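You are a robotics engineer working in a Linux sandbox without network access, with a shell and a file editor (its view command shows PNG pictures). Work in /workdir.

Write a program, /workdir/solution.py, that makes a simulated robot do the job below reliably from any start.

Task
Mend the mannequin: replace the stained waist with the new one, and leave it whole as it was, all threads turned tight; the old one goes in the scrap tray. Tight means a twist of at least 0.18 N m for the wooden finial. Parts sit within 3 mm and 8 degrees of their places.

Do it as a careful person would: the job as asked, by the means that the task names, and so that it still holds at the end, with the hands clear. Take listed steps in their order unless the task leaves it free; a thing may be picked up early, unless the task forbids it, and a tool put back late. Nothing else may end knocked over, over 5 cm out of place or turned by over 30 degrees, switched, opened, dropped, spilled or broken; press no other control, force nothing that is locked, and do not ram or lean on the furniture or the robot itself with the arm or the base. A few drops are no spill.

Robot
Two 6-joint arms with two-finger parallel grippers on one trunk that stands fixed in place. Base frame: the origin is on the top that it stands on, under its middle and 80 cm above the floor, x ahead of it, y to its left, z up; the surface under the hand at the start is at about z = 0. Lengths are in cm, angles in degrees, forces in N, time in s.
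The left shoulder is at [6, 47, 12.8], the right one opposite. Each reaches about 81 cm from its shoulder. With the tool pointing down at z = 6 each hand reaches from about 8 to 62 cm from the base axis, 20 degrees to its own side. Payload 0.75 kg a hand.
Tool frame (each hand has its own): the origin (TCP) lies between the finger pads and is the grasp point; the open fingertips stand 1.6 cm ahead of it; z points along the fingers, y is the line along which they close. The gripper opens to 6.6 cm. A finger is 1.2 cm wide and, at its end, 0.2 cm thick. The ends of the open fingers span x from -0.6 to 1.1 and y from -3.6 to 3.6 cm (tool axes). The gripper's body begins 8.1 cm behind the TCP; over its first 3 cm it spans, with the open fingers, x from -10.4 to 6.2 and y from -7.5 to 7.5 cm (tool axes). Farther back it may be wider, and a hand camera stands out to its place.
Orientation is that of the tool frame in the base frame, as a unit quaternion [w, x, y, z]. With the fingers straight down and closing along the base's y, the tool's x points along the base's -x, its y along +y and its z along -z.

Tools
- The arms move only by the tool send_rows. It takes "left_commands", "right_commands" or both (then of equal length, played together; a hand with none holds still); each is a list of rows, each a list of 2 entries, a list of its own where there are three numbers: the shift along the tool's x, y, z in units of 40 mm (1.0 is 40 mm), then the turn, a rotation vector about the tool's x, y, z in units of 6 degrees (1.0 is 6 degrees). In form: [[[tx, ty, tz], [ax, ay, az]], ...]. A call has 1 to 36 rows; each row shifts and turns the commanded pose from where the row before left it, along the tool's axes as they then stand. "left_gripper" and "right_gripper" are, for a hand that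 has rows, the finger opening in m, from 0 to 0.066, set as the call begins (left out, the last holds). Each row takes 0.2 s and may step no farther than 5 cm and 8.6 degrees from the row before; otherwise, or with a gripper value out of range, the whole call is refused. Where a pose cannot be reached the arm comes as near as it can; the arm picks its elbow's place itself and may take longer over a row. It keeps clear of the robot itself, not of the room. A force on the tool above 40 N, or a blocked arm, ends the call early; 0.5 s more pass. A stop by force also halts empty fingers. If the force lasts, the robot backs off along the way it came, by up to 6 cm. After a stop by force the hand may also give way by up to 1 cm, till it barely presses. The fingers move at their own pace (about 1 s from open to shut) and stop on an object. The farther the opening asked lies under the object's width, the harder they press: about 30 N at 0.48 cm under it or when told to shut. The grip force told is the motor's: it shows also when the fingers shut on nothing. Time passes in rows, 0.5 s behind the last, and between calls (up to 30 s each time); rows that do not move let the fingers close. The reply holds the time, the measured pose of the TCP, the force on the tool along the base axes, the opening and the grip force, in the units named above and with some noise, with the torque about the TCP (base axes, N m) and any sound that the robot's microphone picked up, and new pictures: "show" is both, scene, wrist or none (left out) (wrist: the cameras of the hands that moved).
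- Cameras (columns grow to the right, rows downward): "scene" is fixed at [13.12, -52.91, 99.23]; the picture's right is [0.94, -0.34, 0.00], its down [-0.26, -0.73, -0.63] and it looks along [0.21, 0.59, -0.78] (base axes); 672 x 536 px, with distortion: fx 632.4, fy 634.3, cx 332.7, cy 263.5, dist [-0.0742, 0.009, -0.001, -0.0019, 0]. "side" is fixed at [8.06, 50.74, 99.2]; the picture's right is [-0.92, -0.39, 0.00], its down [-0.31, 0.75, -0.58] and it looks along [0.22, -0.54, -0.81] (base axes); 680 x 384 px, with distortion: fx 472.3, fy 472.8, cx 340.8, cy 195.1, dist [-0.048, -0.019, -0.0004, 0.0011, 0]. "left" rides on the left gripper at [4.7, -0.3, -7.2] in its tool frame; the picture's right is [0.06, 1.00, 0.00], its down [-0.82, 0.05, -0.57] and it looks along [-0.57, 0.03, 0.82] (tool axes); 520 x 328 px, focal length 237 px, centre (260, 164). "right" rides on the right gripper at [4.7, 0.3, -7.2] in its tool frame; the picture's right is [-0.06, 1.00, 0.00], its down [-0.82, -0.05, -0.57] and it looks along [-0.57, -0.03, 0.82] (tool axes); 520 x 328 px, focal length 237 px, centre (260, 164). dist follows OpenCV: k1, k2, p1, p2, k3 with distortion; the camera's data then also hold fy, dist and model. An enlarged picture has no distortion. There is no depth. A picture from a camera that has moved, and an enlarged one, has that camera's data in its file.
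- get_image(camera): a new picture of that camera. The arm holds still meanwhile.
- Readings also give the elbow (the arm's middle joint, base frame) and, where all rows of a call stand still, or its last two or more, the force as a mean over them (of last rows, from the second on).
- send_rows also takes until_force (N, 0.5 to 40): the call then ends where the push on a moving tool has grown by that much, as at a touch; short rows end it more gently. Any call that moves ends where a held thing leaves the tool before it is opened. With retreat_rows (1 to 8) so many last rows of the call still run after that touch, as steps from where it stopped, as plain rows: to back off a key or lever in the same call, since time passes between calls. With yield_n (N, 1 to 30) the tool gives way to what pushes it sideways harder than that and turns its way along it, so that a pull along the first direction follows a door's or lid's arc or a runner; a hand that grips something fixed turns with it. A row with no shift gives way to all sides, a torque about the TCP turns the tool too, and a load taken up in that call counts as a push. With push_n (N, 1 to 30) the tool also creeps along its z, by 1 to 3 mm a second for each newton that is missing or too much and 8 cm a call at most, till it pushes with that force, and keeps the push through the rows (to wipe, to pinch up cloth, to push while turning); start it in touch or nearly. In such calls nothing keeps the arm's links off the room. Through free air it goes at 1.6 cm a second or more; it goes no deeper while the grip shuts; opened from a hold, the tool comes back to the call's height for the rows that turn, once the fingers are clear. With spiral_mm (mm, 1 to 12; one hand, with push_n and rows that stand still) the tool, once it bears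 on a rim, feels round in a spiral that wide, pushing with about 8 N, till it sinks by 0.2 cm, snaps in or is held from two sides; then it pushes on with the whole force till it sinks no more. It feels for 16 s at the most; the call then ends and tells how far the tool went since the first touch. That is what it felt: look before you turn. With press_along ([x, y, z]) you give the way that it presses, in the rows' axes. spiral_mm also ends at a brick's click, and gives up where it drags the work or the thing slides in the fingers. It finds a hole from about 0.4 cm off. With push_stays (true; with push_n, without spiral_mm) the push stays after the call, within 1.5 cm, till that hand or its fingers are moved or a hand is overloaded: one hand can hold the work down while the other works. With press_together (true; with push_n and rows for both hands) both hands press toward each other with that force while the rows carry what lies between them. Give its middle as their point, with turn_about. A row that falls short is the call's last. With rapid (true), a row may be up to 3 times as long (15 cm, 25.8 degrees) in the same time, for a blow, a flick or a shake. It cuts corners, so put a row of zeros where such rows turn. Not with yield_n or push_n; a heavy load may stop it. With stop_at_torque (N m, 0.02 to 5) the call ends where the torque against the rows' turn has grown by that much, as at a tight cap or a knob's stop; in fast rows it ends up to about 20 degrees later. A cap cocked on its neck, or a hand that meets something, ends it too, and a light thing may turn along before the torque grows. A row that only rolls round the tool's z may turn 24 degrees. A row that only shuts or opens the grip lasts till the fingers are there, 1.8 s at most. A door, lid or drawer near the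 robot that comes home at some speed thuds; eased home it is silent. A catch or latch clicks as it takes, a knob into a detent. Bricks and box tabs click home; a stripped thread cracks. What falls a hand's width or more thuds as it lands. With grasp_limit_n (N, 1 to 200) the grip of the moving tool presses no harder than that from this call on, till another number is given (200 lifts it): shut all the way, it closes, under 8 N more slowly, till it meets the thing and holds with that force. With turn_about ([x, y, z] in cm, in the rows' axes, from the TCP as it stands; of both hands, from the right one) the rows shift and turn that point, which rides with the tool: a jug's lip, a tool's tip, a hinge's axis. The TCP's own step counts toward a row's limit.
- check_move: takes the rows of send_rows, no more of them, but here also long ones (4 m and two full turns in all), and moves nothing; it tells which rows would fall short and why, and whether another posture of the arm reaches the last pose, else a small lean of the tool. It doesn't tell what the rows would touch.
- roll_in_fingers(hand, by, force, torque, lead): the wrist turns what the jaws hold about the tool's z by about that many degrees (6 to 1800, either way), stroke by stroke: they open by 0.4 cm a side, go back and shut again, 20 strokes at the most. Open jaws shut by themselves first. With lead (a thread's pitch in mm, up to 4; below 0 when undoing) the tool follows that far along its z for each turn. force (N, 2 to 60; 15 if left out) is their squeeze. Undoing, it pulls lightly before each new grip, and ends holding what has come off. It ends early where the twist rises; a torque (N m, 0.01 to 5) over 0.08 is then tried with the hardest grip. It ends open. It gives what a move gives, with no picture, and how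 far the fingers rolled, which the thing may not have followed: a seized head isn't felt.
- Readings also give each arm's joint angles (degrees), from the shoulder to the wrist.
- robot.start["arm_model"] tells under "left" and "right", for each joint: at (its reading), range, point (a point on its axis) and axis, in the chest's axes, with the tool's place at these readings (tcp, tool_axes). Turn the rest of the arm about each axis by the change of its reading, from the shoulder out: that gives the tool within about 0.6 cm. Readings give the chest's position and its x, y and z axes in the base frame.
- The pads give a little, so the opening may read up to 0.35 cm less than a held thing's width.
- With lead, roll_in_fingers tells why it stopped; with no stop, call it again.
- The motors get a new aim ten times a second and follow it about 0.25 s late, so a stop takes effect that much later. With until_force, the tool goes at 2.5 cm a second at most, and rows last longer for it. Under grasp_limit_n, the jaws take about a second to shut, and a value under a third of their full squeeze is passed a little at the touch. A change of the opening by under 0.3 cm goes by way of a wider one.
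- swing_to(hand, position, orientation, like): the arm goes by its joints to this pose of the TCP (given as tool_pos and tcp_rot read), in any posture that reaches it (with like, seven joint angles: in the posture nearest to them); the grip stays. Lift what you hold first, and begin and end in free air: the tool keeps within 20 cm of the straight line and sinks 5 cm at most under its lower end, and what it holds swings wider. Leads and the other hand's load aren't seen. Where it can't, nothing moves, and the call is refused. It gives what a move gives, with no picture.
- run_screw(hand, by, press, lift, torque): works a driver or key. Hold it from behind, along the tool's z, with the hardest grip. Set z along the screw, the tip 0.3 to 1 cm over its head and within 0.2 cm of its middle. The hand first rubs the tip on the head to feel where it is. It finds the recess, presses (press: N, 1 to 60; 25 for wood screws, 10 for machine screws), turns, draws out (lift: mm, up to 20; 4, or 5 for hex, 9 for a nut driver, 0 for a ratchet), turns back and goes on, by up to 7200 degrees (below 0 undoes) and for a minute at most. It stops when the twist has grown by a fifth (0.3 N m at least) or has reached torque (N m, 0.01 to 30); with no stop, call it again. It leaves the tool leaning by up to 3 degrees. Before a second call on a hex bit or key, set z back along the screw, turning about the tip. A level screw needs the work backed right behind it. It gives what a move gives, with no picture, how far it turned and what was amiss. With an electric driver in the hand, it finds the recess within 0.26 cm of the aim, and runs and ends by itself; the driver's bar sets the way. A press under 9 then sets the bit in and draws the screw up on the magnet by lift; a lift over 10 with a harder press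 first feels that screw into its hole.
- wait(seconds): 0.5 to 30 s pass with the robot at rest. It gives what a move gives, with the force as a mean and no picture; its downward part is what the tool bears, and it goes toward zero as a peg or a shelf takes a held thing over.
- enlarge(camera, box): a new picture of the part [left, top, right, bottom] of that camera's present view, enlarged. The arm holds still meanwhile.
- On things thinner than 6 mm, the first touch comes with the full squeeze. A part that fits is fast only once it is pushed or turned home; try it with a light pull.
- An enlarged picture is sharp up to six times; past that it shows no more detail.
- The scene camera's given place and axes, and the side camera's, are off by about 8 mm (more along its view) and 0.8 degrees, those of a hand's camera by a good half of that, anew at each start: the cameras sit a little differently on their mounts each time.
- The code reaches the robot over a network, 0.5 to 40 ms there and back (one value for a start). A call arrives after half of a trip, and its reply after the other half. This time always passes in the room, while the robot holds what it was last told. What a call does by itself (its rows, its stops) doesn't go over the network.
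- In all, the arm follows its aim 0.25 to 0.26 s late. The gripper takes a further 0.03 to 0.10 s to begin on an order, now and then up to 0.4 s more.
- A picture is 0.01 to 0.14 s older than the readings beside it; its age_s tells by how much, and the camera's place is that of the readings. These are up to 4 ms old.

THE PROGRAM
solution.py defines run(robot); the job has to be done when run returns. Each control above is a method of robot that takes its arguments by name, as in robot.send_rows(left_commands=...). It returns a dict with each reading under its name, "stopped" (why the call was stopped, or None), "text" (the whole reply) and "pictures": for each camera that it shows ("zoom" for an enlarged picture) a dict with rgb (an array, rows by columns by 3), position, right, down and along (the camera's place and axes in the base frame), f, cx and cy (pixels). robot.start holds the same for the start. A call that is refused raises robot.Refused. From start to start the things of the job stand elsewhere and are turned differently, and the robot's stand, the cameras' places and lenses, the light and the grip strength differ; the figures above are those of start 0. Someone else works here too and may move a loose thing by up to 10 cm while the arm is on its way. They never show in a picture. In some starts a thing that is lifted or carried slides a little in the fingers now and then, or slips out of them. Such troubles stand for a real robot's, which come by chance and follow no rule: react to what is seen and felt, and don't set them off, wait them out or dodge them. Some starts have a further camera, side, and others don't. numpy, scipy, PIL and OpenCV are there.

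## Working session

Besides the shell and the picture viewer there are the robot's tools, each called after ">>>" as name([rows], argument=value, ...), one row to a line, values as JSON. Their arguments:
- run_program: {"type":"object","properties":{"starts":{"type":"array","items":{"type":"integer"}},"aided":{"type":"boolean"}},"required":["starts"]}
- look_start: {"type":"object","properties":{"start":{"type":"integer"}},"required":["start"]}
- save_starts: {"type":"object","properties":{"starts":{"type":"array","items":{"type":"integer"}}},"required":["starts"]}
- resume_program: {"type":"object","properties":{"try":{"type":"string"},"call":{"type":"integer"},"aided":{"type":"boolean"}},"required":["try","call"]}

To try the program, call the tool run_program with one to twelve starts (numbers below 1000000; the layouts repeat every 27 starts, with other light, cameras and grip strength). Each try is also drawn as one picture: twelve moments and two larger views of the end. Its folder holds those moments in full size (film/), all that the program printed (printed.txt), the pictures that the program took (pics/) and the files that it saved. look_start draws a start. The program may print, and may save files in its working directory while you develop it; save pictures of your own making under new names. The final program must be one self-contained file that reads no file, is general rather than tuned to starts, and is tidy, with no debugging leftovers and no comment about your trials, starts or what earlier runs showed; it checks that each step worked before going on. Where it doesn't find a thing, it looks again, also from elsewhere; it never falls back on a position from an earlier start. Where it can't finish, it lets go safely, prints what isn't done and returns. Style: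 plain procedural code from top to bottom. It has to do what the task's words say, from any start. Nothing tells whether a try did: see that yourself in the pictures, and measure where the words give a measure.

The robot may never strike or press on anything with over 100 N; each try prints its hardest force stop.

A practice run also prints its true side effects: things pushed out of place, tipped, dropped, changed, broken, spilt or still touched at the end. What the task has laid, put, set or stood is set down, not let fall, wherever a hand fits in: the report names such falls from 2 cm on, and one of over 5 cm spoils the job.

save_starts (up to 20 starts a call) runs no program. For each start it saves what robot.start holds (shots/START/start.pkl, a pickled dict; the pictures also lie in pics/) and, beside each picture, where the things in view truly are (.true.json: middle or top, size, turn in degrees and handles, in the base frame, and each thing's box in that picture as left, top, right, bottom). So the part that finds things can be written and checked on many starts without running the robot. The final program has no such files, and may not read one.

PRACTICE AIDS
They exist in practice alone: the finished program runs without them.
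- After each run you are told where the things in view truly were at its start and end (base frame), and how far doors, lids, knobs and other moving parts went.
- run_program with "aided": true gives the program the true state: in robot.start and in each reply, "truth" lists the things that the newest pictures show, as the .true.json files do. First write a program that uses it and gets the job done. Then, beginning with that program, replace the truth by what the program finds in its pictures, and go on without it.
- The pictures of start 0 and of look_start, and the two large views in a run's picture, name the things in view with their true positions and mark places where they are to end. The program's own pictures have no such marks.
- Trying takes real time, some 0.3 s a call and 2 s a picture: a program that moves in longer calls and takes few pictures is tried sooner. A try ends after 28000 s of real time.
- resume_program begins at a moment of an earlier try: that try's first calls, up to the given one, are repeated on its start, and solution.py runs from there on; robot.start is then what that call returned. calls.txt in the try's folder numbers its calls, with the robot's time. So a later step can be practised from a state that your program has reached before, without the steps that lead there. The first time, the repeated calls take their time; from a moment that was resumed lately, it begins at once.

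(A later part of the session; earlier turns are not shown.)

>>> run_program(starts=[100,101,102,103,104,105,106,107,108,109,110,111], aided=true)

```text
start 100: the program ran to its end; ended at 1127 s after 641 calls; force stops 0; side effects: df neck is still touched; picture: runs/017_start100/film.png
truly, at the start (base frame, cm): mannequin stand middle [21.3, -6.9, 13.0], turned -109.0 degrees; hip section middle [21.3, -6.9, 7.8], turned -109.0 degrees; waist middle [49.2, -7.5, 2.0], turned 119.0 degrees; bust section middle [21.0, -6.8, 17.3], turned -109.0 degrees; shoulder section middle [21.3, -6.9, 21.2], turned -109.0 degrees; neck section middle [21.3, -6.9, 23.7], turned -109.0 degrees; wooden finial middle [21.3, -6.9, 26.5], turned -109.0 degrees; stained waist middle [21.3, -6.9, 12.8], turned -109.0 degrees; scrap tray top [36.0, 18.0, 0.4], turned -90.0 degrees; yellow tailor chalk middle [37.6, -56.2, 0.4], turned -70.0 degrees; green tape measure middle [25.6, -61.0, 0.2], its own corners [[21.7, -54.7, 0.0], [27.1, -51.8, 0.0], [25.3, -52.3, 0.0], [19.9, -55.3, 0.0]], 97% lying open; curved ruler middle [47.7, 42.6, 0.1], turned -97.0 degrees; pattern weight middle [38.0, -68.0, 2.0], turned -90.0 degrees; spare part board middle [36.0, -25.0, 0.7], turned -90.0 degrees; scrap tray middle [36.0, 18.0, 1.5], turned -90.0 degrees; pattern weight middle [40.0, -76.5, 2.0], turned -90.0 degrees
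truly, at the end (base frame, cm): mannequin stand middle [21.3, -7.0, 13.0], turned -109.0 degrees; hip section middle [21.3, -7.0, 7.8], turned -109.0 degrees; waist middle [21.3, -7.0, 12.8], turned -108.0 degrees; bust section middle [21.1, -6.9, 17.3], turned -108.0 degrees; shoulder section middle [21.3, -6.9, 21.2], turned -109.0 degrees; neck section middle [15.6, 2.8, 28.5], turned -109.0 degrees; wooden finial middle [37.4, -12.5, 1.7], turned 177.0 degrees; stained waist middle [37.7, 18.0, 2.4], turned 0.0 degrees; scrap tray top [36.1, 18.0, 0.4], turned -90.0 degrees; yellow tailor chalk middle [37.6, -56.2, 0.4], turned -70.0 degrees; pattern weight middle [38.0, -68.0, 2.0], turned -90.0 degrees; green tape measure middle [25.6, -61.0, 0.2], its own corners [[21.7, -54.7, 0.0], [27.1, -51.8, 0.0], [25.3, -52.3, 0.0], [19.9, -55.3, 0.0]], 97% lying open; pattern weight middle [40.0, -76.5, 2.0], turned -90.0 degrees; pattern weight middle [51.0, -75.0, 2.0], turned -90.0 degrees; spare part board middle [36.0, -25.0, 0.7], turned -90.0 degrees; scrap tray middle [36.1, 18.0, 1.5], turned -90.0 degrees
sewhere, better, _ = locate([view], body, [stand], [2.5, 2.5, 0.3, 1, 1, 8], middle_of("stand"), others, 80)
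                           ~~~~~~^^^^^^^^^^^^^^^^^^^^^^^^^^^^^^^^^^^^^^^^^^^^^^^^^^^^^^^^^^^^^^^^^^^^^^^^^^^^^^^^^
TypeError: locate() takes from 5 to 6 positional arguments but 7 were given

1 | setbacks: | the new waist does not reach its seat

start 101: the program ran to its end; ended at 1174 s after 619 calls; force stops 0; side effects: df worn is still touched; picture: runs/017_start101/film.png
truly, at the start (base frame, cm): mannequin stand middle [32.0, -4.0, 13.0], turned -90.0 degrees; hip section middle [32.0, -4.0, 7.8], turned -90.0 degrees; waist middle [25.8, -17.3, 2.0], turned -113.0 degrees; bust section middle [31.8, -4.0, 17.3], turned -90.0 degrees; shoulder section middle [32.0, -4.0, 21.2], turned -90.0 degrees; neck section middle [32.0, -4.0, 23.7], turned -90.0 degrees; wooden finial middle [32.0, -4.0, 26.5], turned -90.0 degrees; stained waist middle [32.0, -4.0, 12.8], turned -90.0 degrees; scrap tray top [36.0, 18.0, 0.4], turned -90.0 degrees; yellow tailor chalk middle [37.6, -56.2, 0.4], turned -70.0 degrees; curved ruler middle [47.7, 42.6, 0.1], turned -97.0 degrees; green tape measure middle [25.6, -61.0, 0.2], its own corners [[21.7, -54.7, 0.0], [27.1, -51.8, 0.0], [25.3, -52.3, 0.0], [19.9, -55.3, 0.0]], 97% lying open; pattern weight middle [38.0, -68.0, 2.0], turned -90.0 degrees; spare part board middle [36.6, -24.6, 0.7], turned -88.0 degrees; scrap tray middle [36.0, 18.0, 1.5], turned -90.0 degrees; pattern weight middle [40.0, -76.5, 2.0], turned -90.0 degrees
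truly, at the end (base frame, cm): mannequin stand middle [32.0, -4.0, 13.0], turned -90.0 degrees; hip section middle [32.0, -4.0, 7.8], turned -90.0 degrees; waist middle [25.8, -17.3, 2.0], turned -113.0 degrees; bust section middle [49.6, 1.6, 2.5], turned -90.0 degrees; shoulder section middle [49.3, -26.0, 1.4], turned -91.0 degrees; neck section middle [19.9, 7.9, 1.1], turned -120.0 degrees; wooden finial middle [47.4, -10.1, 1.7], turned 7.0 degrees; stained waist middle [39.6, 55.2, 20.0], turned 15.0 degrees; scrap tray top [36.5, 17.9, 0.4], turned -91.0 degrees; yellow tailor chalk middle [37.6, -56.2, 0.4], turned -70.0 degrees; pattern weight middle [38.0, -68.0, 2.0], turned -90.0 degrees; green tape measure middle [25.6, -61.0, 0.2], its own corners [[21.7, -54.7, 0.0], [27.1, -51.8, 0.0], [25.3, -52.3, 0.0], [19.9, -55.3, 0.0]], 97% lying open; curved ruler middle [47.7, 42.6, 0.1], turned -97.0 degrees; pattern weight middle [40.0, -76.5, 2.0], turned -90.0 degrees; pattern weight middle [51.0, -75.0, 2.0], turned -90.0 degrees; spare part board middle [36.6, -24.6, 0.7], turned -88.0 degrees
Not done, as the tray is not where it was: scrap stained waist; put_on new waist; put_on bust; put_on shoulder; put_on neck; put_on finial; scrap stained waist
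^^^^^^^^
  File "solution.py", line 1348, in put_down
    if in_tray(goal):
       ~~~~~~~^^^^^^
  File "solution.py", line 1360, in in_tray
    return np.all(np.abs(carry(inverse(THINGS["tray"]), frame[:3, 3])) < [5.5, 4, 1.6])
                                       ~~~~~~^^^^^^^^
KeyError: 'tray'

6 | setbacks: | something is in the way of the stained waist | the tray is not where it was

start 102: the program ran to its end; ended at 134 s after 66 calls; force stops 0; side effects: none; picture: runs/017_start102/film.png
truly, at the start (base frame, cm): mannequin stand middle [32.0, -4.0, 13.0], turned -90.0 degrees; hip section middle [32.0, -4.0, 7.8], turned -90.0 degrees; waist middle [25.5, -21.0, 2.0], turned 56.0 degrees; bust section middle [31.8, -4.0, 17.3], turned -90.0 degrees; shoulder section middle [32.0, -4.0, 21.2], turned -90.0 degrees; neck section middle [32.0, -4.0, 23.7], turned -90.0 degrees; wooden finial middle [32.0, -4.0, 26.5], turned -90.0 degrees; stained waist middle [32.0, -4.0, 12.8], turned -90.0 degrees; scrap tray top [36.0, 18.0, 0.4], turned -90.0 degrees; yellow tailor chalk middle [37.6, -56.2, 0.4], turned -70.0 degrees; curved ruler middle [47.7, 42.6, 0.1], turned -97.0 degrees; green tape measure middle [25.6, -61.0, 0.2], its own corners [[21.7, -54.7, 0.0], [27.1, -51.8, 0.0], [25.3, -52.3, 0.0], [19.9, -55.3, 0.0]], 97% lying open; pattern weight middle [38.0, -68.0, 2.0], turned -90.0 degrees; spare part board middle [35.3, -25.3, 0.7], turned -99.0 degrees; scrap tray middle [36.0, 18.0, 1.5], turned -90.0 degrees; pattern weight middle [40.0, -76.5, 2.0], turned -90.0 degrees
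truly, at the end (base frame, cm): mannequin stand middle [32.0, -4.0, 13.0], turned -90.0 degrees; hip section middle [32.0, -4.0, 7.8], turned -90.0 degrees; waist middle [25.5, -21.0, 2.0], turned 56.0 degrees; bust section middle [31.7, -4.0, 17.3], turned -90.0 degrees; shoulder section middle [32.0, -4.0, 21.2], turned -90.0 degrees; neck section middle [32.0, -4.0, 23.7], turned -90.0 degrees; wooden finial middle [32.0, -4.0, 26.6], turned 74.0 degrees; stained waist middle [32.0, -4.0, 12.8], turned -90.0 degrees; scrap tray top [36.0, 18.0, 0.4], turned -90.0 degrees; curved ruler middle [47.7, 42.6, 0.1], turned -97.0 degrees; spare part board middle [35.3, -25.3, 0.7], turned -99.0 degrees; scrap tray middle [36.0, 18.0, 1.5], turned -90.0 degrees; mannequin leaflet middle [67.2, -4.0, 13.3], turned -90.0 degrees
sewhere, better, _ = locate([view], body, [stand], [2.5, 2.5, 0.3, 1, 1, 8], middle_of("stand"), others, 80)
                           ~~~~~~^^^^^^^^^^^^^^^^^^^^^^^^^^^^^^^^^^^^^^^^^^^^^^^^^^^^^^^^^^^^^^^^^^^^^^^^^^^^^^^^^
TypeError: locate() takes from 5 to 6 positional arguments but 7 were given

0 | setbacks:

start 103: the program ran to its end; ended at 1278 s after 635 calls; force stops 0; side effects: none; picture: runs/017_start103/film.png
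truly, at the start (base frame, cm): mannequin stand middle [24.4, -3.6, 13.0], turned -92.0 degrees; hip section middle [24.4, -3.6, 7.8], turned -92.0 degrees; waist middle [39.2, -5.3, 2.0], turned -90.0 degrees; bust section middle [24.1, -3.6, 17.3], turned -92.0 degrees; shoulder section middle [24.4, -3.6, 21.2], turned -92.0 degrees; neck section middle [24.4, -3.6, 23.7], turned -92.0 degrees; wooden finial middle [24.4, -3.6, 26.5], turned -92.0 degrees; stained waist middle [24.4, -3.6, 12.8], turned -92.0 degrees; scrap tray top [36.0, 18.0, 0.4], turned -90.0 degrees; yellow tailor chalk middle [37.6, -56.2, 0.4], turned -70.0 degrees; green tape measure middle [25.6, -61.0, 0.2], its own corners [[21.7, -54.7, 0.0], [27.1, -51.8, 0.0], [25.3, -52.3, 0.0], [19.9, -55.3, 0.0]], 97% lying open; curved ruler middle [47.7, 42.6, 0.1], turned -97.0 degrees; pattern weight middle [38.0, -68.0, 2.0], turned -90.0 degrees; spare part board middle [35.8, -24.4, 0.7], turned -81.0 degrees; scrap tray middle [36.0, 18.0, 1.5], turned -90.0 degrees; pattern weight middle [40.0, -76.5, 2.0], turned -90.0 degrees
truly, at the end (base frame, cm): mannequin stand middle [24.4, -3.6, 13.0], turned -92.0 degrees; hip section middle [24.4, -3.6, 7.8], turned -92.0 degrees; waist middle [24.4, -3.6, 12.8], turned -92.0 degrees; bust section middle [24.2, -3.7, 17.3], turned -92.0 degrees; shoulder section middle [24.4, -3.6, 21.2], turned -92.0 degrees; neck section middle [24.4, -3.7, 23.7], turned -92.0 degrees; wooden finial middle [24.4, -3.6, 26.5], turned -158.0 degrees; stained waist middle [37.9, 18.6, 2.4], turned 0.0 degrees; scrap tray top [36.1, 18.0, 0.4], turned -90.0 degrees; yellow tailor chalk middle [37.6, -56.2, 0.4], turned -70.0 degrees; pattern weight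 middle [38.0, -68.0, 2.0], turned -90.0 degrees; green tape measure middle [25.6, -61.0, 0.2], its own corners [[21.7, -54.7, 0.0], [27.1, -51.8, 0.0], [25.3, -52.3, 0.0], [19.9, -55.3, 0.0]], 97% lying open; curved ruler middle [47.7, 42.6, 0.1], turned -97.0 degrees; pattern weight middle [40.0, -76.5, 2.0], turned -90.0 degrees; pattern weight middle [51.0, -75.0, 2.0], turned -90.0 degrees; spare part board middle [35.8, -24.4, 0.7], turned -81.0 degrees
The mannequin is mended.
0 | setbacks:

start 104: the program ran to its end; ended at 125 s after 61 calls; force stops 0; side effects: none; picture: runs/017_start104/film.png
truly, at the start (base frame, cm): mannequin stand middle [32.0, 1.0, 13.0], turned -90.0 degrees; hip section middle [32.0, 1.0, 7.8], turned -90.0 degrees; waist middle [22.0, -17.0, 2.0], turned 168.0 degrees; bust section middle [31.8, 1.0, 17.3], turned -90.0 degrees; shoulder section middle [32.0, 1.0, 21.2], turned -90.0 degrees; neck section middle [32.0, 1.0, 23.7], turned -90.0 degrees; wooden finial middle [32.0, 1.0, 26.5], turned -90.0 degrees; stained waist middle [32.0, 1.0, 12.8], turned -90.0 degrees; scrap tray top [36.0, 23.0, 0.4], turned -90.0 degrees; yellow tailor chalk middle [37.6, -51.2, 0.4], turned -70.0 degrees; green tape measure middle [25.6, -56.0, 0.2], its own corners [[21.7, -49.7, 0.0], [27.1, -46.8, 0.0], [25.3, -47.3, 0.0], [19.9, -50.3, 0.0]], 97% lying open; curved ruler middle [47.7, 47.6, 0.1], turned -97.0 degrees; pattern weight middle [38.0, -63.0, 2.0], turned -90.0 degrees; scrap tray middle [36.0, 23.0, 1.5], turned -90.0 degrees; pattern weight middle [40.0, -71.5, 2.0], turned -90.0 degrees; spare part board middle [37.2, -19.1, 0.7], turned -89.0 degrees
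truly, at the end (base frame, cm): mannequin stand middle [32.0, 1.0, 13.0], turned -90.0 degrees; hip section middle [32.0, 1.0, 7.8], turned -90.0 degrees; waist middle [22.0, -17.0, 2.0], turned 168.0 degrees; bust section middle [31.8, 1.0, 17.3], turned -90.0 degrees; shoulder section middle [32.0, 1.0, 21.2], turned -90.0 degrees; neck section middle [32.0, 1.0, 23.7], turned -90.0 degrees; wooden finial middle [32.0, 1.0, 26.6], turned 44.0 degrees; stained waist middle [32.0, 1.0, 12.8], turned -90.0 degrees; scrap tray top [36.0, 23.0, 0.4], turned -90.0 degrees; pattern weight middle [38.0, -63.0, 2.0], turned -90.0 degrees; yellow tailor chalk middle [37.6, -51.2, 0.4], turned -70.0 degrees; green tape measure middle [25.6, -56.0, 0.2], its own corners [[21.7, -49.7, 0.0], [27.1, -46.8, 0.0], [25.3, -47.3, 0.0], [19.9, -50.3, 0.0]], 97% lying open; pattern weight middle [40.0, -71.5, 2.0], turned -90.0 degrees; pattern weight middle [51.0, -70.0, 2.0], turned -90.0 degrees; spare part board middle [37.2, -19.1, 0.7], turned -89.0 degrees; scrap tray middle [36.0, 23.0, 1.5], turned -90.0 degrees
sewhere, better, _ = locate([view], body, [stand], [2.5, 2.5, 0.3, 1, 1, 8], middle_of("stand"), others, 80)
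                           ~~~~~~^^^^^^^^^^^^^^^^^^^^^^^^^^^^^^^^^^^^^^^^^^^^^^^^^^^^^^^^^^^^^^^^^^^^^^^^^^^^^^^^^
TypeError: locate() takes from 5 to 6 positional arguments but 7 were given

0 | setbacks:

start 105: the program ran to its end; ended at 1855 s after 961 calls; force stops 0; side effects: none; picture: runs/017_start105/film.png
truly, at the start (base frame, cm): mannequin stand middle [32.0, -4.0, 13.0], turned -90.0 degrees; hip section middle [32.0, -4.0, 7.8], turned -90.0 degrees; waist middle [22.9, -17.3, 2.0], turned -161.0 degrees; bust section middle [31.8, -4.0, 17.3], turned -90.0 degrees; shoulder section middle [32.0, -4.0, 21.2], turned -90.0 degrees; neck section middle [32.0, -4.0, 23.7], turned -90.0 degrees; wooden finial middle [32.0, -4.0, 26.5], turned -90.0 degrees; stained waist middle [32.0, -4.0, 12.8], turned -90.0 degrees; scrap tray top [36.0, 18.0, 0.4], turned -90.0 degrees; yellow tailor chalk middle [37.6, -56.2, 0.4], turned -70.0 degrees; green tape measure middle [25.6, -61.0, 0.2], its own corners [[21.7, -54.7, 0.0], [27.1, -51.8, 0.0], [25.3, -52.3, 0.0], [19.9, -55.3, 0.0]], 97% lying open; curved ruler middle [47.7, 42.6, 0.1], turned -97.0 degrees; pattern weight middle [38.0, -68.0, 2.0], turned -90.0 degrees; spare part board middle [36.0, -25.0, 0.7], turned -90.0 degrees; scrap tray middle [36.0, 18.0, 1.5], turned -90.0 degrees; pattern weight middle [40.0, -76.5, 2.0], turned -90.0 degrees
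truly, at the end (base frame, cm): mannequin stand middle [32.0, -4.0, 13.0], turned -90.0 degrees; hip section middle [32.0, -4.0, 7.8], turned -90.0 degrees; waist middle [32.0, -4.0, 12.8], turned -90.0 degrees; bust section middle [31.8, -4.0, 17.3], turned -91.0 degrees; shoulder section middle [32.0, -4.0, 21.2], turned -90.0 degrees; neck section middle [32.0, -4.0, 23.7], turned -91.0 degrees; wooden finial middle [32.0, -4.0, 26.5], turned 124.0 degrees; stained waist middle [39.1, 19.3, 2.4], turned 3.0 degrees; scrap tray top [37.3, 17.7, 0.4], turned -90.0 degrees; yellow tailor chalk middle [37.6, -56.2, 0.4], turned -70.0 degrees; pattern weight middle [38.0, -68.0, 2.0], turned -90.0 degrees; green tape measure middle [25.6, -61.0, 0.2], its own corners [[21.7, -54.7, 0.0], [27.1, -51.8, 0.0], [25.3, -52.3, 0.0], [19.9, -55.3, 0.0]], 97% lying open; curved ruler middle [47.7, 42.6, 0.1], turned -97.0 degrees; pattern weight middle [40.0, -76.5, 2.0], turned -90.0 degrees; pattern weight middle [51.0, -75.0, 2.0], turned -90.0 degrees; spare part board middle [36.0, -25.0, 0.7], turned -90.0 degrees
The mannequin is mended.
5 | setbacks: | something is in the way of the stained waist

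start 106: the program ran to its end; ended at 866 s after 458 calls; force stops 0; side effects: none; picture: runs/017_start106/film.png
truly, at the start (base frame, cm): mannequin stand middle [22.7, 7.8, 13.0], turned -90.0 degrees; hip section middle [22.7, 7.8, 7.8], turned -90.0 degrees; waist middle [46.8, -3.6, 2.0], turned 168.0 degrees; bust section middle [22.4, 7.8, 17.3], turned -90.0 degrees; shoulder section middle [22.7, 7.8, 21.2], turned -90.0 degrees; neck section middle [22.7, 7.8, 23.7], turned -90.0 degrees; wooden finial middle [22.7, 7.8, 26.5], turned -90.0 degrees; stained waist middle [22.7, 7.8, 12.8], turned -90.0 degrees; scrap tray top [36.0, 28.0, 0.4], turned -90.0 degrees; green tape measure middle [25.6, -51.0, 0.2], its own corners [[21.7, -44.7, 0.0], [27.1, -41.8, 0.0], [25.3, -42.3, 0.0], [19.9, -45.3, 0.0]], 97% lying open; yellow tailor chalk middle [37.6, -46.2, 0.4], turned -70.0 degrees; pattern weight middle [38.0, -58.0, 2.0], turned -90.0 degrees; pattern weight middle [40.0, -66.5, 2.0], turned -90.0 degrees; scrap tray middle [36.0, 28.0, 1.5], turned -90.0 degrees; pattern weight middle [51.0, -65.0, 2.0], turned -90.0 degrees
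truly, at the end (base frame, cm): mannequin stand middle [22.7, 7.8, 13.0], turned -90.0 degrees; hip section middle [22.7, 7.8, 7.8], turned -91.0 degrees; waist middle [22.7, 7.8, 12.8], turned -89.0 degrees; bust section middle [22.4, 7.8, 17.3], turned -91.0 degrees; shoulder section middle [22.7, 7.8, 21.2], turned -90.0 degrees; neck section middle [27.6, -6.7, 1.1], turned -53.0 degrees; wooden finial middle [39.8, 7.4, 1.7], turned 27.0 degrees; stained waist middle [37.0, 24.8, 2.4], turned 33.0 degrees; scrap tray top [36.3, 27.6, 0.4], turned -90.0 degrees; curved ruler middle [47.7, 52.6, 0.1], turned -97.0 degrees; spare part board middle [35.6, -15.0, 0.7], turned -96.0 degrees; scrap tray middle [36.3, 27.6, 1.5], turned -90.0 degrees
sewhere, better, _ = locate([view], body, [stand], [2.5, 2.5, 0.3, 1, 1, 8], middle_of("stand"), others, 80)
                           ~~~~~~^^^^^^^^^^^^^^^^^^^^^^^^^^^^^^^^^^^^^^^^^^^^^^^^^^^^^^^^^^^^^^^^^^^^^^^^^^^^^^^^^
TypeError: locate() takes from 5 to 6 positional arguments but 7 were given

1 | setbacks: | the neck is not where it was

start 107: the program ran to its end; ended at 727 s after 361 calls; force stops 0; side effects: df worn is still touched; picture: runs/017_start107/film.png
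truly, at the start (base frame, cm): mannequin stand middle [23.9, 3.7, 13.0], turned -92.0 degrees; hip section middle [23.9, 3.7, 7.8], turned -92.0 degrees; waist middle [38.8, 8.6, 2.0], turned -68.0 degrees; bust section middle [23.6, 3.7, 17.3], turned -92.0 degrees; shoulder section middle [23.9, 3.7, 21.2], turned -92.0 degrees; neck section middle [23.9, 3.7, 23.7], turned -92.0 degrees; wooden finial middle [23.9, 3.7, 26.5], turned -92.0 degrees; stained waist middle [23.9, 3.7, 12.8], turned -92.0 degrees; scrap tray top [36.0, 28.0, 0.4], turned -90.0 degrees; green tape measure middle [25.6, -51.0, 0.2], its own corners [[21.7, -44.7, 0.0], [27.1, -41.8, 0.0], [25.3, -42.3, 0.0], [19.9, -45.3, 0.0]], 97% lying open; yellow tailor chalk middle [37.6, -46.2, 0.4], turned -70.0 degrees; pattern weight middle [38.0, -58.0, 2.0], turned -90.0 degrees; curved ruler middle [47.7, 52.6, 0.1], turned -97.0 degrees; scrap tray middle [36.0, 28.0, 1.5], turned -90.0 degrees; pattern weight middle [40.0, -66.5, 2.0], turned -90.0 degrees; pattern weight middle [51.0, -65.0, 2.0], turned -90.0 degrees
truly, at the end (base frame, cm): mannequin stand middle [23.9, 3.7, 13.0], turned -92.0 degrees; hip section middle [23.9, 3.7, 7.8], turned -92.0 degrees; waist middle [38.8, 8.6, 2.0], turned -68.0 degrees; bust section middle [31.8, -29.4, 2.5], turned 121.0 degrees; shoulder section middle [47.3, -4.9, 1.4], turned -89.0 degrees; neck section middle [23.5, -13.4, 1.1], turned -179.0 degrees; wooden finial middle [18.9, 19.9, 1.7], turned 108.0 degrees; stained waist middle [36.0, 53.2, 20.0], turned 15.0 degrees; scrap tray top [36.0, 28.0, 0.4], turned -90.0 degrees; pattern weight middle [38.0, -58.0, 2.0], turned -90.0 degrees; curved ruler middle [47.7, 52.6, 0.1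], turned -97.0 degrees; pattern weight middle [40.0, -66.5, 2.0], turned -90.0 degrees; yellow tailor chalk middle [37.6, -46.2, 0.4], turned -70.0 degrees; green tape measure middle [25.6, -51.0, 0.2], its own corners [[21.7, -44.7, 0.0], [27.1, -41.8, 0.0], [25.3, -42.3, 0.0], [19.9, -45.3, 0.0]], 97% lying open; pattern weight middle [51.0, -65.0, 2.0], turned -90.0 degrees; scrap tray middle [36.0, 28.0, 1.5], turned -90.0 degrees
^^^^^^^^
  File "solution.py", line 1348, in put_down
    if in_tray(goal):
       ~~~~~~~^^^^^^
  File "solution.py", line 1360, in in_tray
    return np.all(np.abs(carry(inverse(THINGS["tray"]), frame[:3, 3])) < [5.5, 4, 1.6])
                                       ~~~~~~^^^^^^^^
KeyError: 'tray'

2 | setbacks: | something is in the way of the stained waist | the tray is not where it was

start 108: the program ran to its end; ended at 522 s after 264 calls; force stops 0; side effects: none; picture: runs/017_start108/film.png
truly, at the start (base frame, cm): mannequin stand middle [32.0, -4.0, 13.0], turned -90.0 degrees; hip section middle [32.0, -4.0, 7.8], turned -90.0 degrees; waist middle [48.0, -23.3, 2.0], turned 91.0 degrees; bust section middle [31.8, -4.0, 17.3], turned -90.0 degrees; shoulder section middle [32.0, -4.0, 21.2], turned -90.0 degrees; neck section middle [32.0, -4.0, 23.7], turned -90.0 degrees; wooden finial middle [32.0, -4.0, 26.5], turned -90.0 degrees; stained waist middle [32.0, -4.0, 12.8], turned -90.0 degrees; scrap tray top [36.0, 18.0, 0.4], turned -90.0 degrees; yellow tailor chalk middle [37.6, -56.2, 0.4], turned -70.0 degrees; green tape measure middle [25.6, -61.0, 0.2], its own corners [[21.7, -54.7, 0.0], [27.1, -51.8, 0.0], [25.3, -52.3, 0.0], [19.9, -55.3, 0.0]], 97% lying open; curved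 ruler middle [47.7, 42.6, 0.1], turned -97.0 degrees; pattern weight middle [38.0, -68.0, 2.0], turned -90.0 degrees; spare part board middle [36.0, -25.0, 0.7], turned -90.0 degrees; scrap tray middle [36.0, 18.0, 1.5], turned -90.0 degrees; pattern weight middle [40.0, -76.5, 2.0], turned -90.0 degrees
truly, at the end (base frame, cm): mannequin stand middle [32.0, -4.0, 13.0], turned -90.0 degrees; hip section middle [32.0, -4.0, 7.8], turned -90.0 degrees; waist middle [48.0, -23.3, 2.0], turned 91.0 degrees; bust section middle [31.8, -4.0, 17.3], turned -90.0 degrees; shoulder section middle [32.0, -4.0, 21.2], turned -90.0 degrees; neck section middle [49.7, -5.0, 1.1], turned -92.0 degrees; wooden finial middle [19.8, 7.4, 1.7], turned 88.0 degrees; stained waist middle [32.0, -4.0, 12.8], turned -90.0 degrees; scrap tray top [36.0, 18.0, 0.4], turned -90.0 degrees; spare part board middle [36.0, -25.0, 0.7], turned -90.0 degrees; curved ruler middle [47.7, 42.6, 0.1], turned -97.0 degrees; mannequin leaflet middle [67.2, -4.0, 13.3], turned -90.0 degrees; yellow tailor chalk middle [37.6, -56.2, 0.4], turned -70.0 degrees; scrap tray middle [36.0, 18.0, 1.5], turned -90.0 degrees; green tape measure middle [25.6, -61.0, 0.2], its own corners [[21.7, -54.7, 0.0], [27.1, -51.8, 0.0], [25.3, -52.3, 0.0], [19.9, -55.3, 0.0]], 97% lying open
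, score, _ = locate([close], body_of(name), priors, [0.2, 0.2, 0.3, 1, 1, 2], middle_of(name), solids(), 4)
                     ~~~~~~^^^^^^^^^^^^^^^^^^^^^^^^^^^^^^^^^^^^^^^^^^^^^^^^^^^^^^^^^^^^^^^^^^^^^^^^^^^^^^^^^^^^^^^^
TypeError: locate() takes from 5 to 6 positional arguments but 7 were given

1 | setbacks: | the arm was stopped: stopped in row 8 (left hand): the held thing left the tool; the commanded pose is now the measured one

start 109: the program ran to its end; ended at 506 s after 225 calls; force stops 0; side effects: none; picture: runs/017_start109/film.png
truly, at the start (base frame, cm): mannequin stand middle [20.9, -5.8, 13.0], turned -63.0 degrees; hip section middle [20.9, -5.8, 7.8], turned -63.0 degrees; waist middle [39.3, -7.9, 2.0], turned -3.0 degrees; bust section middle [20.7, -5.9, 17.3], turned -63.0 degrees; shoulder section middle [20.9, -5.8, 21.2], turned -63.0 degrees; neck section middle [20.9, -5.8, 23.7], turned -63.0 degrees; wooden finial middle [20.9, -5.8, 26.5], turned -63.0 degrees; stained waist middle [20.9, -5.8, 12.8], turned -63.0 degrees; scrap tray top [36.0, 18.0, 0.4], turned -90.0 degrees; yellow tailor chalk middle [37.6, -56.2, 0.4], turned -70.0 degrees; green tape measure middle [25.6, -61.0, 0.2], its own corners [[21.7, -54.7, 0.0], [27.1, -51.8, 0.0], [25.3, -52.3, 0.0], [19.9, -55.3, 0.0]], 97% lying open; curved ruler middle [47.7, 42.6, 0.1], turned -97.0 degrees; pattern weight middle [38.0, -68.0, 2.0], turned -90.0 degrees; spare part board middle [36.0, -25.0, 0.7], turned -90.0 degrees; scrap tray middle [36.0, 18.0, 1.5], turned -90.0 degrees; pattern weight middle [40.0, -76.5, 2.0], turned -90.0 degrees
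truly, at the end (base frame, cm): mannequin stand middle [20.9, -5.8, 13.0], turned -63.0 degrees; hip section middle [20.9, -5.8, 7.8], turned -63.0 degrees; waist middle [39.3, -7.9, 2.0], turned -3.0 degrees; bust section middle [20.7, -5.9, 17.3], turned -63.0 degrees; shoulder section middle [20.9, -5.8, 21.2], turned -63.0 degrees; neck section middle [17.7, 10.6, 1.1], turned -179.0 degrees; wooden finial middle [22.6, -23.1, 1.7], turned -159.0 degrees; stained waist middle [20.9, -5.8, 12.8], turned -63.0 degrees; scrap tray top [36.0, 18.0, 0.4], turned -90.0 degrees; yellow tailor chalk middle [37.6, -56.2, 0.4], turned -70.0 degrees; pattern weight middle [38.0, -68.0, 2.0], turned -90.0 degrees; green tape measure middle [25.6, -61.0, 0.2], its own corners [[21.7, -54.7, 0.0], [27.1, -51.8, 0.0], [25.3, -52.3, 0.0], [19.9, -55.3, 0.0]], 97% lying open; curved ruler middle [47.7, 42.6, 0.1], turned -97.0 degrees; pattern weight middle [40.0, -76.5, 2.0], turned -90.0 degrees; pattern weight middle [51.0, -75.0, 2.0], turned -90.0 degrees; spare part board middle [36.0, -25.0, 0.7], turned -90.0 degrees
, score, _ = locate([close], body_of(name), priors, [0.2, 0.2, 0.3, 1, 1, 2], middle_of(name), solids(), 4)
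                     ~~~~~~^^^^^^^^^^^^^^^^^^^^^^^^^^^^^^^^^^^^^^^^^^^^^^^^^^^^^^^^^^^^^^^^^^^^^^^^^^^^^^^^^^^^^^^^
TypeError: locate() takes from 5 to 6 positional arguments but 7 were given

1 | setbacks: | the arm was stopped: stopped in row 7 (left hand): the held thing left the tool; the commanded pose is now the measured one

start 110: the program ran to its end; ended at 579 s after 288 calls; force stops 0; side effects: df worn is still touched; picture: runs/017_start110/film.png
truly, at the start (base frame, cm): mannequin stand middle [32.0, -4.0, 13.0], turned -90.0 degrees; hip section middle [32.0, -4.0, 7.8], turned -90.0 degrees; waist middle [41.2, -15.3, 2.0], turned -168.0 degrees; bust section middle [31.8, -4.0, 17.3], turned -90.0 degrees; shoulder section middle [32.0, -4.0, 21.2], turned -90.0 degrees; neck section middle [32.0, -4.0, 23.7], turned -90.0 degrees; wooden finial middle [32.0, -4.0, 26.5], turned -90.0 degrees; stained waist middle [32.0, -4.0, 12.8], turned -90.0 degrees; scrap tray top [36.0, 18.0, 0.4], turned -90.0 degrees; yellow tailor chalk middle [37.6, -56.2, 0.4], turned -70.0 degrees; green tape measure middle [25.6, -61.0, 0.2], its own corners [[21.7, -54.7, 0.0], [27.1, -51.8, 0.0], [25.3, -52.3, 0.0], [19.9, -55.3, 0.0]], 97% lying open; curved ruler middle [47.7, 42.6, 0.1], turned -97.0 degrees; pattern weight middle [38.0, -68.0, 2.0], turned -90.0 degrees; spare part board middle [36.0, -25.0, 0.7], turned -90.0 degrees; scrap tray middle [36.0, 18.0, 1.5], turned -90.0 degrees; pattern weight middle [40.0, -76.5, 2.0], turned -90.0 degrees
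truly, at the end (base frame, cm): mannequin stand middle [32.0, -4.0, 13.0], turned -90.0 degrees; hip section middle [32.0, -4.0, 7.8], turned -90.0 degrees; waist middle [41.2, -15.3, 2.0], turned -168.0 degrees; bust section middle [18.8, 9.6, 2.5], turned -179.0 degrees; shoulder section middle [49.1, -30.7, 1.4], turned 120.0 degrees; neck section middle [48.9, -0.8, 1.1], turned -90.0 degrees; wooden finial middle [20.9, -16.8, 1.7], turned 171.0 degrees; stained waist middle [37.2, 56.8, 20.7], turned 16.0 degrees; scrap tray top [36.0, 18.0, 0.4], turned -90.0 degrees; yellow tailor chalk middle [37.6, -56.2, 0.4], turned -70.0 degrees; pattern weight middle [38.0, -68.0, 2.0], turned -90.0 degrees; green tape measure middle [25.6, -61.0, 0.2], its own corners [[21.7, -54.7, 0.0], [27.1, -51.8, 0.0], [25.3, -52.3, 0.0], [19.9, -55.3, 0.0]], 97% lying open; curved ruler middle [47.7, 42.6, 0.1], turned -97.0 degrees; pattern weight middle [40.0, -76.5, 2.0], turned -90.0 degrees; pattern weight middle [51.0, -75.0, 2.0], turned -90.0 degrees; spare part board middle [36.0, -25.0, 0.7], turned -90.0 degrees
^^^^^^^^
  File "solution.py", line 1348, in put_down
    if in_tray(goal):
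       ~~~~~~~^^^^^^
  File "solution.py", line 1360, in in_tray
    return np.all(np.abs(carry(inverse(THINGS["tray"]), frame[:3, 3])) < [5.5, 4, 1.6])
                                       ~~~~~~^^^^^^^^
KeyError: 'tray'

1 | setbacks: | the tray is not where it was

start 111: the program ran to its end; ended at 976 s after 529 calls; force stops 0; side effects: df finial is still touched; picture: runs/017_start111/film.png
truly, at the start (base frame, cm): mannequin stand middle [20.8, -7.8, 13.0], turned -77.0 degrees; hip section middle [20.8, -7.8, 7.8], turned -77.0 degrees; waist middle [39.0, -1.2, 2.0], turned -108.0 degrees; bust section middle [20.6, -7.9, 17.3], turned -77.0 degrees; shoulder section middle [20.8, -7.8, 21.2], turned -77.0 degrees; neck section middle [20.8, -7.8, 23.7], turned -77.0 degrees; wooden finial middle [20.8, -7.8, 26.5], turned -77.0 degrees; stained waist middle [20.8, -7.8, 12.8], turned -77.0 degrees; scrap tray top [34.4, 17.7, 0.4], turned -91.0 degrees; yellow tailor chalk middle [37.6, -56.2, 0.4], turned -70.0 degrees; green tape measure middle [25.6, -61.0, 0.2], its own corners [[21.7, -54.7, 0.0], [27.1, -51.8, 0.0], [25.3, -52.3, 0.0], [19.9, -55.3, 0.0]], 97% lying open; curved ruler middle [47.7, 42.6, 0.1], turned -97.0 degrees; pattern weight middle [38.0, -68.0, 2.0], turned -90.0 degrees; spare part board middle [36.6, -25.5, 0.7], turned -90.0 degrees; scrap tray middle [34.4, 17.7, 1.5], turned -91.0 degrees; pattern weight middle [40.0, -76.5, 2.0], turned -90.0 degrees
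truly, at the end (base frame, cm): mannequin stand middle [20.9, -7.8, 13.0], turned -77.0 degrees; hip section middle [20.8, -7.8, 7.8], turned -76.0 degrees; waist middle [20.9, -7.8, 12.8], turned -73.0 degrees; bust section middle [20.6, -7.9, 17.3], turned -73.0 degrees; shoulder section middle [20.8, -7.8, 21.2], turned -77.0 degrees; neck section middle [20.9, -7.8, 23.7], turned -77.0 degrees; wooden finial middle [10.0, -9.6, 28.9], turned 143.0 degrees; stained waist middle [34.7, 18.3, 2.4], turned 88.0 degrees; scrap tray top [34.4, 17.7, 0.4], turned -91.0 degrees; curved ruler middle [47.7, 42.6, 0.1], turned -97.0 degrees; spare part board middle [36.6, -25.5, 0.7], turned -90.0 degrees
sewhere, better, _ = locate([view], body, [stand], [2.5, 2.5, 0.3, 1, 1, 8], middle_of("stand"), others, 80)
                           ~~~~~~^^^^^^^^^^^^^^^^^^^^^^^^^^^^^^^^^^^^^^^^^^^^^^^^^^^^^^^^^^^^^^^^^^^^^^^^^^^^^^^^^
TypeError: locate() takes from 5 to 6 positional arguments but 7 were given

1 | setbacks: | no pose to look from is within reach
```

```bash
cd /workdir && ls dev runs | head -150 && wc -l dev/p*.py && cat build.sh && cat dev/x.py
```

```text
dev:
a5.py
a6.py
a7.py
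a8.py
b1.py
b2.py
b3.py
b4.py
ba.py
c1.py
c2.py
c3.py
c4.py
c5.py
c6.py
c7.py
c8.py
c9.py
d1.py
d2.py
d3.py
e10.py
e11.py
e8.py
e9.py
fing.py
mock.py
off.py
old
p0_head.py
p1_shapes.py
p2_vision.py
p3_kin.py
p4_motion.py
p5_plan.py
p6_look.py
p7_job.py
st.py
state.py
t2.py
t3.py
t4.py
vis.py
x.py

runs:
003_start1
004_start1
005_start0
006_start1
007_start1
008_start0
009_start1
010_start1
010_start22
010_start9
011_start9
012_start0
012_start5
013_start0
013_start1
013_start11
013_start5
014_start10
014_start12
014_start6
014_start7
014_start8
014_start9
015_start12
015_start13
015_start7
015_start8
016_start12
017_start100
017_start101
017_start102
017_start103
017_start104
017_start105
017_start106
017_start107
017_start108
017_start109
017_start110
017_start111
   92 dev/p0_head.py
   99 dev/p1_shapes.py
  366 dev/p2_vision.py
   47 dev/p3_kin.py
  106 dev/p4_motion.py
  250 dev/p5_plan.py
  290 dev/p6_look.py
  382 dev/p7_job.py
 1632 total
#!/bin/sh
cd /workdir/dev; cat p0_head.py p1_shapes.py p2_vision.py p3_kin.py p4_motion.py p5_plan.py p6_look.py p7_job.py "$@" > ../solution.py


import pickle,time,sys,traceback
np.set_printoptions(precision=2, suppress=True, linewidth=200)
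TRUTH={'t':0}; LOG=[]; CALLS=[0]; OUT=open('log.txt','w'); PICS=[0]
def say(*a): print('[%d t%.0f]'%(CALLS[0],TRUTH['t']),*a,file=OUT,flush=True)
NAMES={'mannequin stand':'stand','hip section':'hip','stained waist':'stained waist','waist':'new waist','bust section':'bust','shoulder section':'shoulder','neck section':'neck','wooden finial':'finial','scrap tray':'tray','spare part board':'board'}
def absorb(r):
    if 't' in r: TRUTH['t']=r['t']
    t=r.get('truth')
    if isinstance(t,dict): t=t['things']
    for e in t or []:
        if 'centre' in e and e['name'] in NAMES:
            n=NAMES[e['name']]; o=TRUTH.get(n)
            if any(A['held'] and A['held'][0]==n for A in ARMS.values()): HELD[n]=CALLS[0]
            if o and o['when']>HELD.get(n,-1) and (np.linalg.norm(np.subtract(o['centre'],e['centre']))>1 or abs(o['tilt']-e['tilt'])>10 or n!='finial' and abs(wrap(o['yaw']-e['yaw']))>6): say('   MOVED',n,'since',o['when'],o['centre'],o['yaw'],'->',e['centre'],e['yaw'],'tilt',e['tilt'])
            TRUTH[n]=dict(e,when=CALLS[0])
    for A in ARMS.values():
        if A['held']: HELD[A['held'][0]]=CALLS[0]+1
    if r.get('stopped') or 'out of reach' in r.get('text',''): say('   STOPPED',r.get('stopped'),[l for l in r['text'].split('\n') if 'sound' in l or 'reach' in l or 'hear' in l])
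    else:
        for l in r.get('text','').split('\n'):
            if any(w in l for w in('sound','thud','click','crack','heard')): say('   >>',l)
    return r
HELD={}; SB=[]
def _init(s,m):
    Exception.__init__(s,m); say('SETBACK',m,[f.name for f in traceback.extract_stack()[:-1] if 'solution' in f.filename and f.name not in('g','run','_run','persist')]); SB.append(m)
    pickle.dump({'log':[],'arms':ARMS,'things':THINGS,'stack':STACK,'cameras':CAMERAS},open('sb%d.pkl'%CALLS[0],'wb'))
Setback.__init__=_init
class Spy:
    def __init__(s,r): s.r=r; s.start=r.start; s.Refused=r.Refused; absorb(r.start)
    def __getattr__(s,n):
        def f(**k): CALLS[0]+=1; return absorb(getattr(s.r,n)(**k))
        return f
def tell(*names): return ' | '.join('%s%s %s y%s t%s'%(n,'' if TRUTH[n]['when']>=CALLS[0]-1 else '(old)',TRUTH[n]['centre'],TRUTH[n]['yaw'],TRUTH[n]['tilt']) for n in names if n in TRUTH)
def keep(view,tag,**kw): LOG.append(dict(tag=tag,call=CALLS[0],view={k:(v if k!='rgb' else (v-20).astype(np.uint8)) for k,v in view.items() if k!='planes'},**kw))
def save(): pickle.dump({'log':LOG,'arms':ARMS,'things':THINGS,'stack':STACK,'cameras':CAMERAS},open('log.pkl','wb'))
_locate=locate
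def locate(views,body,priors,spread,pivot,others=(),**k):
    t=time.process_time(); r=_locate(views,body,priors,spread,pivot,others,**k); f=sys._getframe(1); tag=f.f_code.co_name; L=f.f_locals
    pr=min(priors,key=lambda p:gap(p,r[0])[1]); pv=np.array(pivot,float); name=L.get('name','stand'); who=L.get('hand',L.get('camera'))
    say('   #%d'%len(LOG),tag,who,name,'%.2f'%r[1],carry(r[0],pv)-carry(pr,pv),offset(r[0],pr)[3:].round(1),'%.1fs'%(time.process_time()-t),tell(name) if tag!='look_at_stand' else tell('stand'))
    keep(views[0],tag,body=body,prior=pr,priors=priors,seen=r[0],score=r[1],others=others,spread=spread,pivot=pv,name=name,who=who,truth=dict(TRUTH),joints=ARMS[who]['joints'] if who in ARMS else None)
    return r
_glide=glide
def glide(robot,hand,goal,*a,**k):
    try: _glide(robot,hand,goal,*a,**k)
    finally:
        A=ARMS[hand]; say('      glide',sys._getframe(1).f_code.co_name,'z%.1f'%goal[2,3],offset(tool_of(hand),goal)[:3],'%.1f'%gap(tool_of(hand),goal)[1],'F',A['force'],'g',A['opening'])
def _traced(name,show=lambda a,r:r):
    f=globals()[name]
    def g(*a,**k):
        r=f(*a,**k); say(name,*[x for x in a if isinstance(x,str)],'->',show(a,r)); return r
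    globals()[name]=g
_traced('find',lambda a,r:(THINGS[a[1]][:3,3],round(yaw_of(THINGS[a[1]])),tell(a[1])))
_traced('plan_leg',lambda a,r:(r[0][0],round(np.degrees(np.arccos(-r[0][2][2,2]))),r[1][:3,3],round(yaw_of(r[1]))))
_traced('grasp',lambda a,r:ARMS[a[1]]['opening'])
_traced('acquaint',lambda a,r:ARMS[a[1]]['error'])
_traced('faced_by_tape',lambda a,r:None if r is None else round(yaw_of(r)))
_traced('stroke',lambda a,r:(r,a[4],round(a[3]-a[2])))
_traced('measure_height',lambda a,r:(round(r,2),tell(a[2],'stand')))
_traced('lower',lambda a,r:(round(r[0],2),r[1]))
for _n in('comes_off','reach_for_finial','find_on_post','thread_on'): _traced(_n)
_sweep=sweep
def sweep(robot,hand,start,end,*a,**k):
    r=_sweep(robot,hand,start,end,*a,**k); A=ARMS[hand]
    if a: say('      sweep',round(wrap(heading(tool_of(hand)[:3,2])-start)),'t6 %.2f'%(A['torque']@A['read'][:3,2]),'Tz',A['torque'][2],'F',A['force'],'g',A['opening'],'rise %.2f'%a[1],offset(tool_of(hand),finial_grip(heading(tool_of(hand)[:3,2])))[:3])
    return r
_persist=persist
def persist(robot,step,name):
    pickle.dump({'log':[],'arms':ARMS,'things':THINGS,'stack':STACK,'cameras':CAMERAS},open('st%d.pkl'%CALLS[0],'wb'))
    say('STEP',step.__name__,name); return _persist(robot,step,name)
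_run=run
def run(robot):
    try: _run(Spy(robot))
    except Exception: say(traceback.format_exc()); print(traceback.format_exc()[-300:])
    print(len(SB),'setbacks:',*dict.fromkeys(SB),sep=' | '); save()
```

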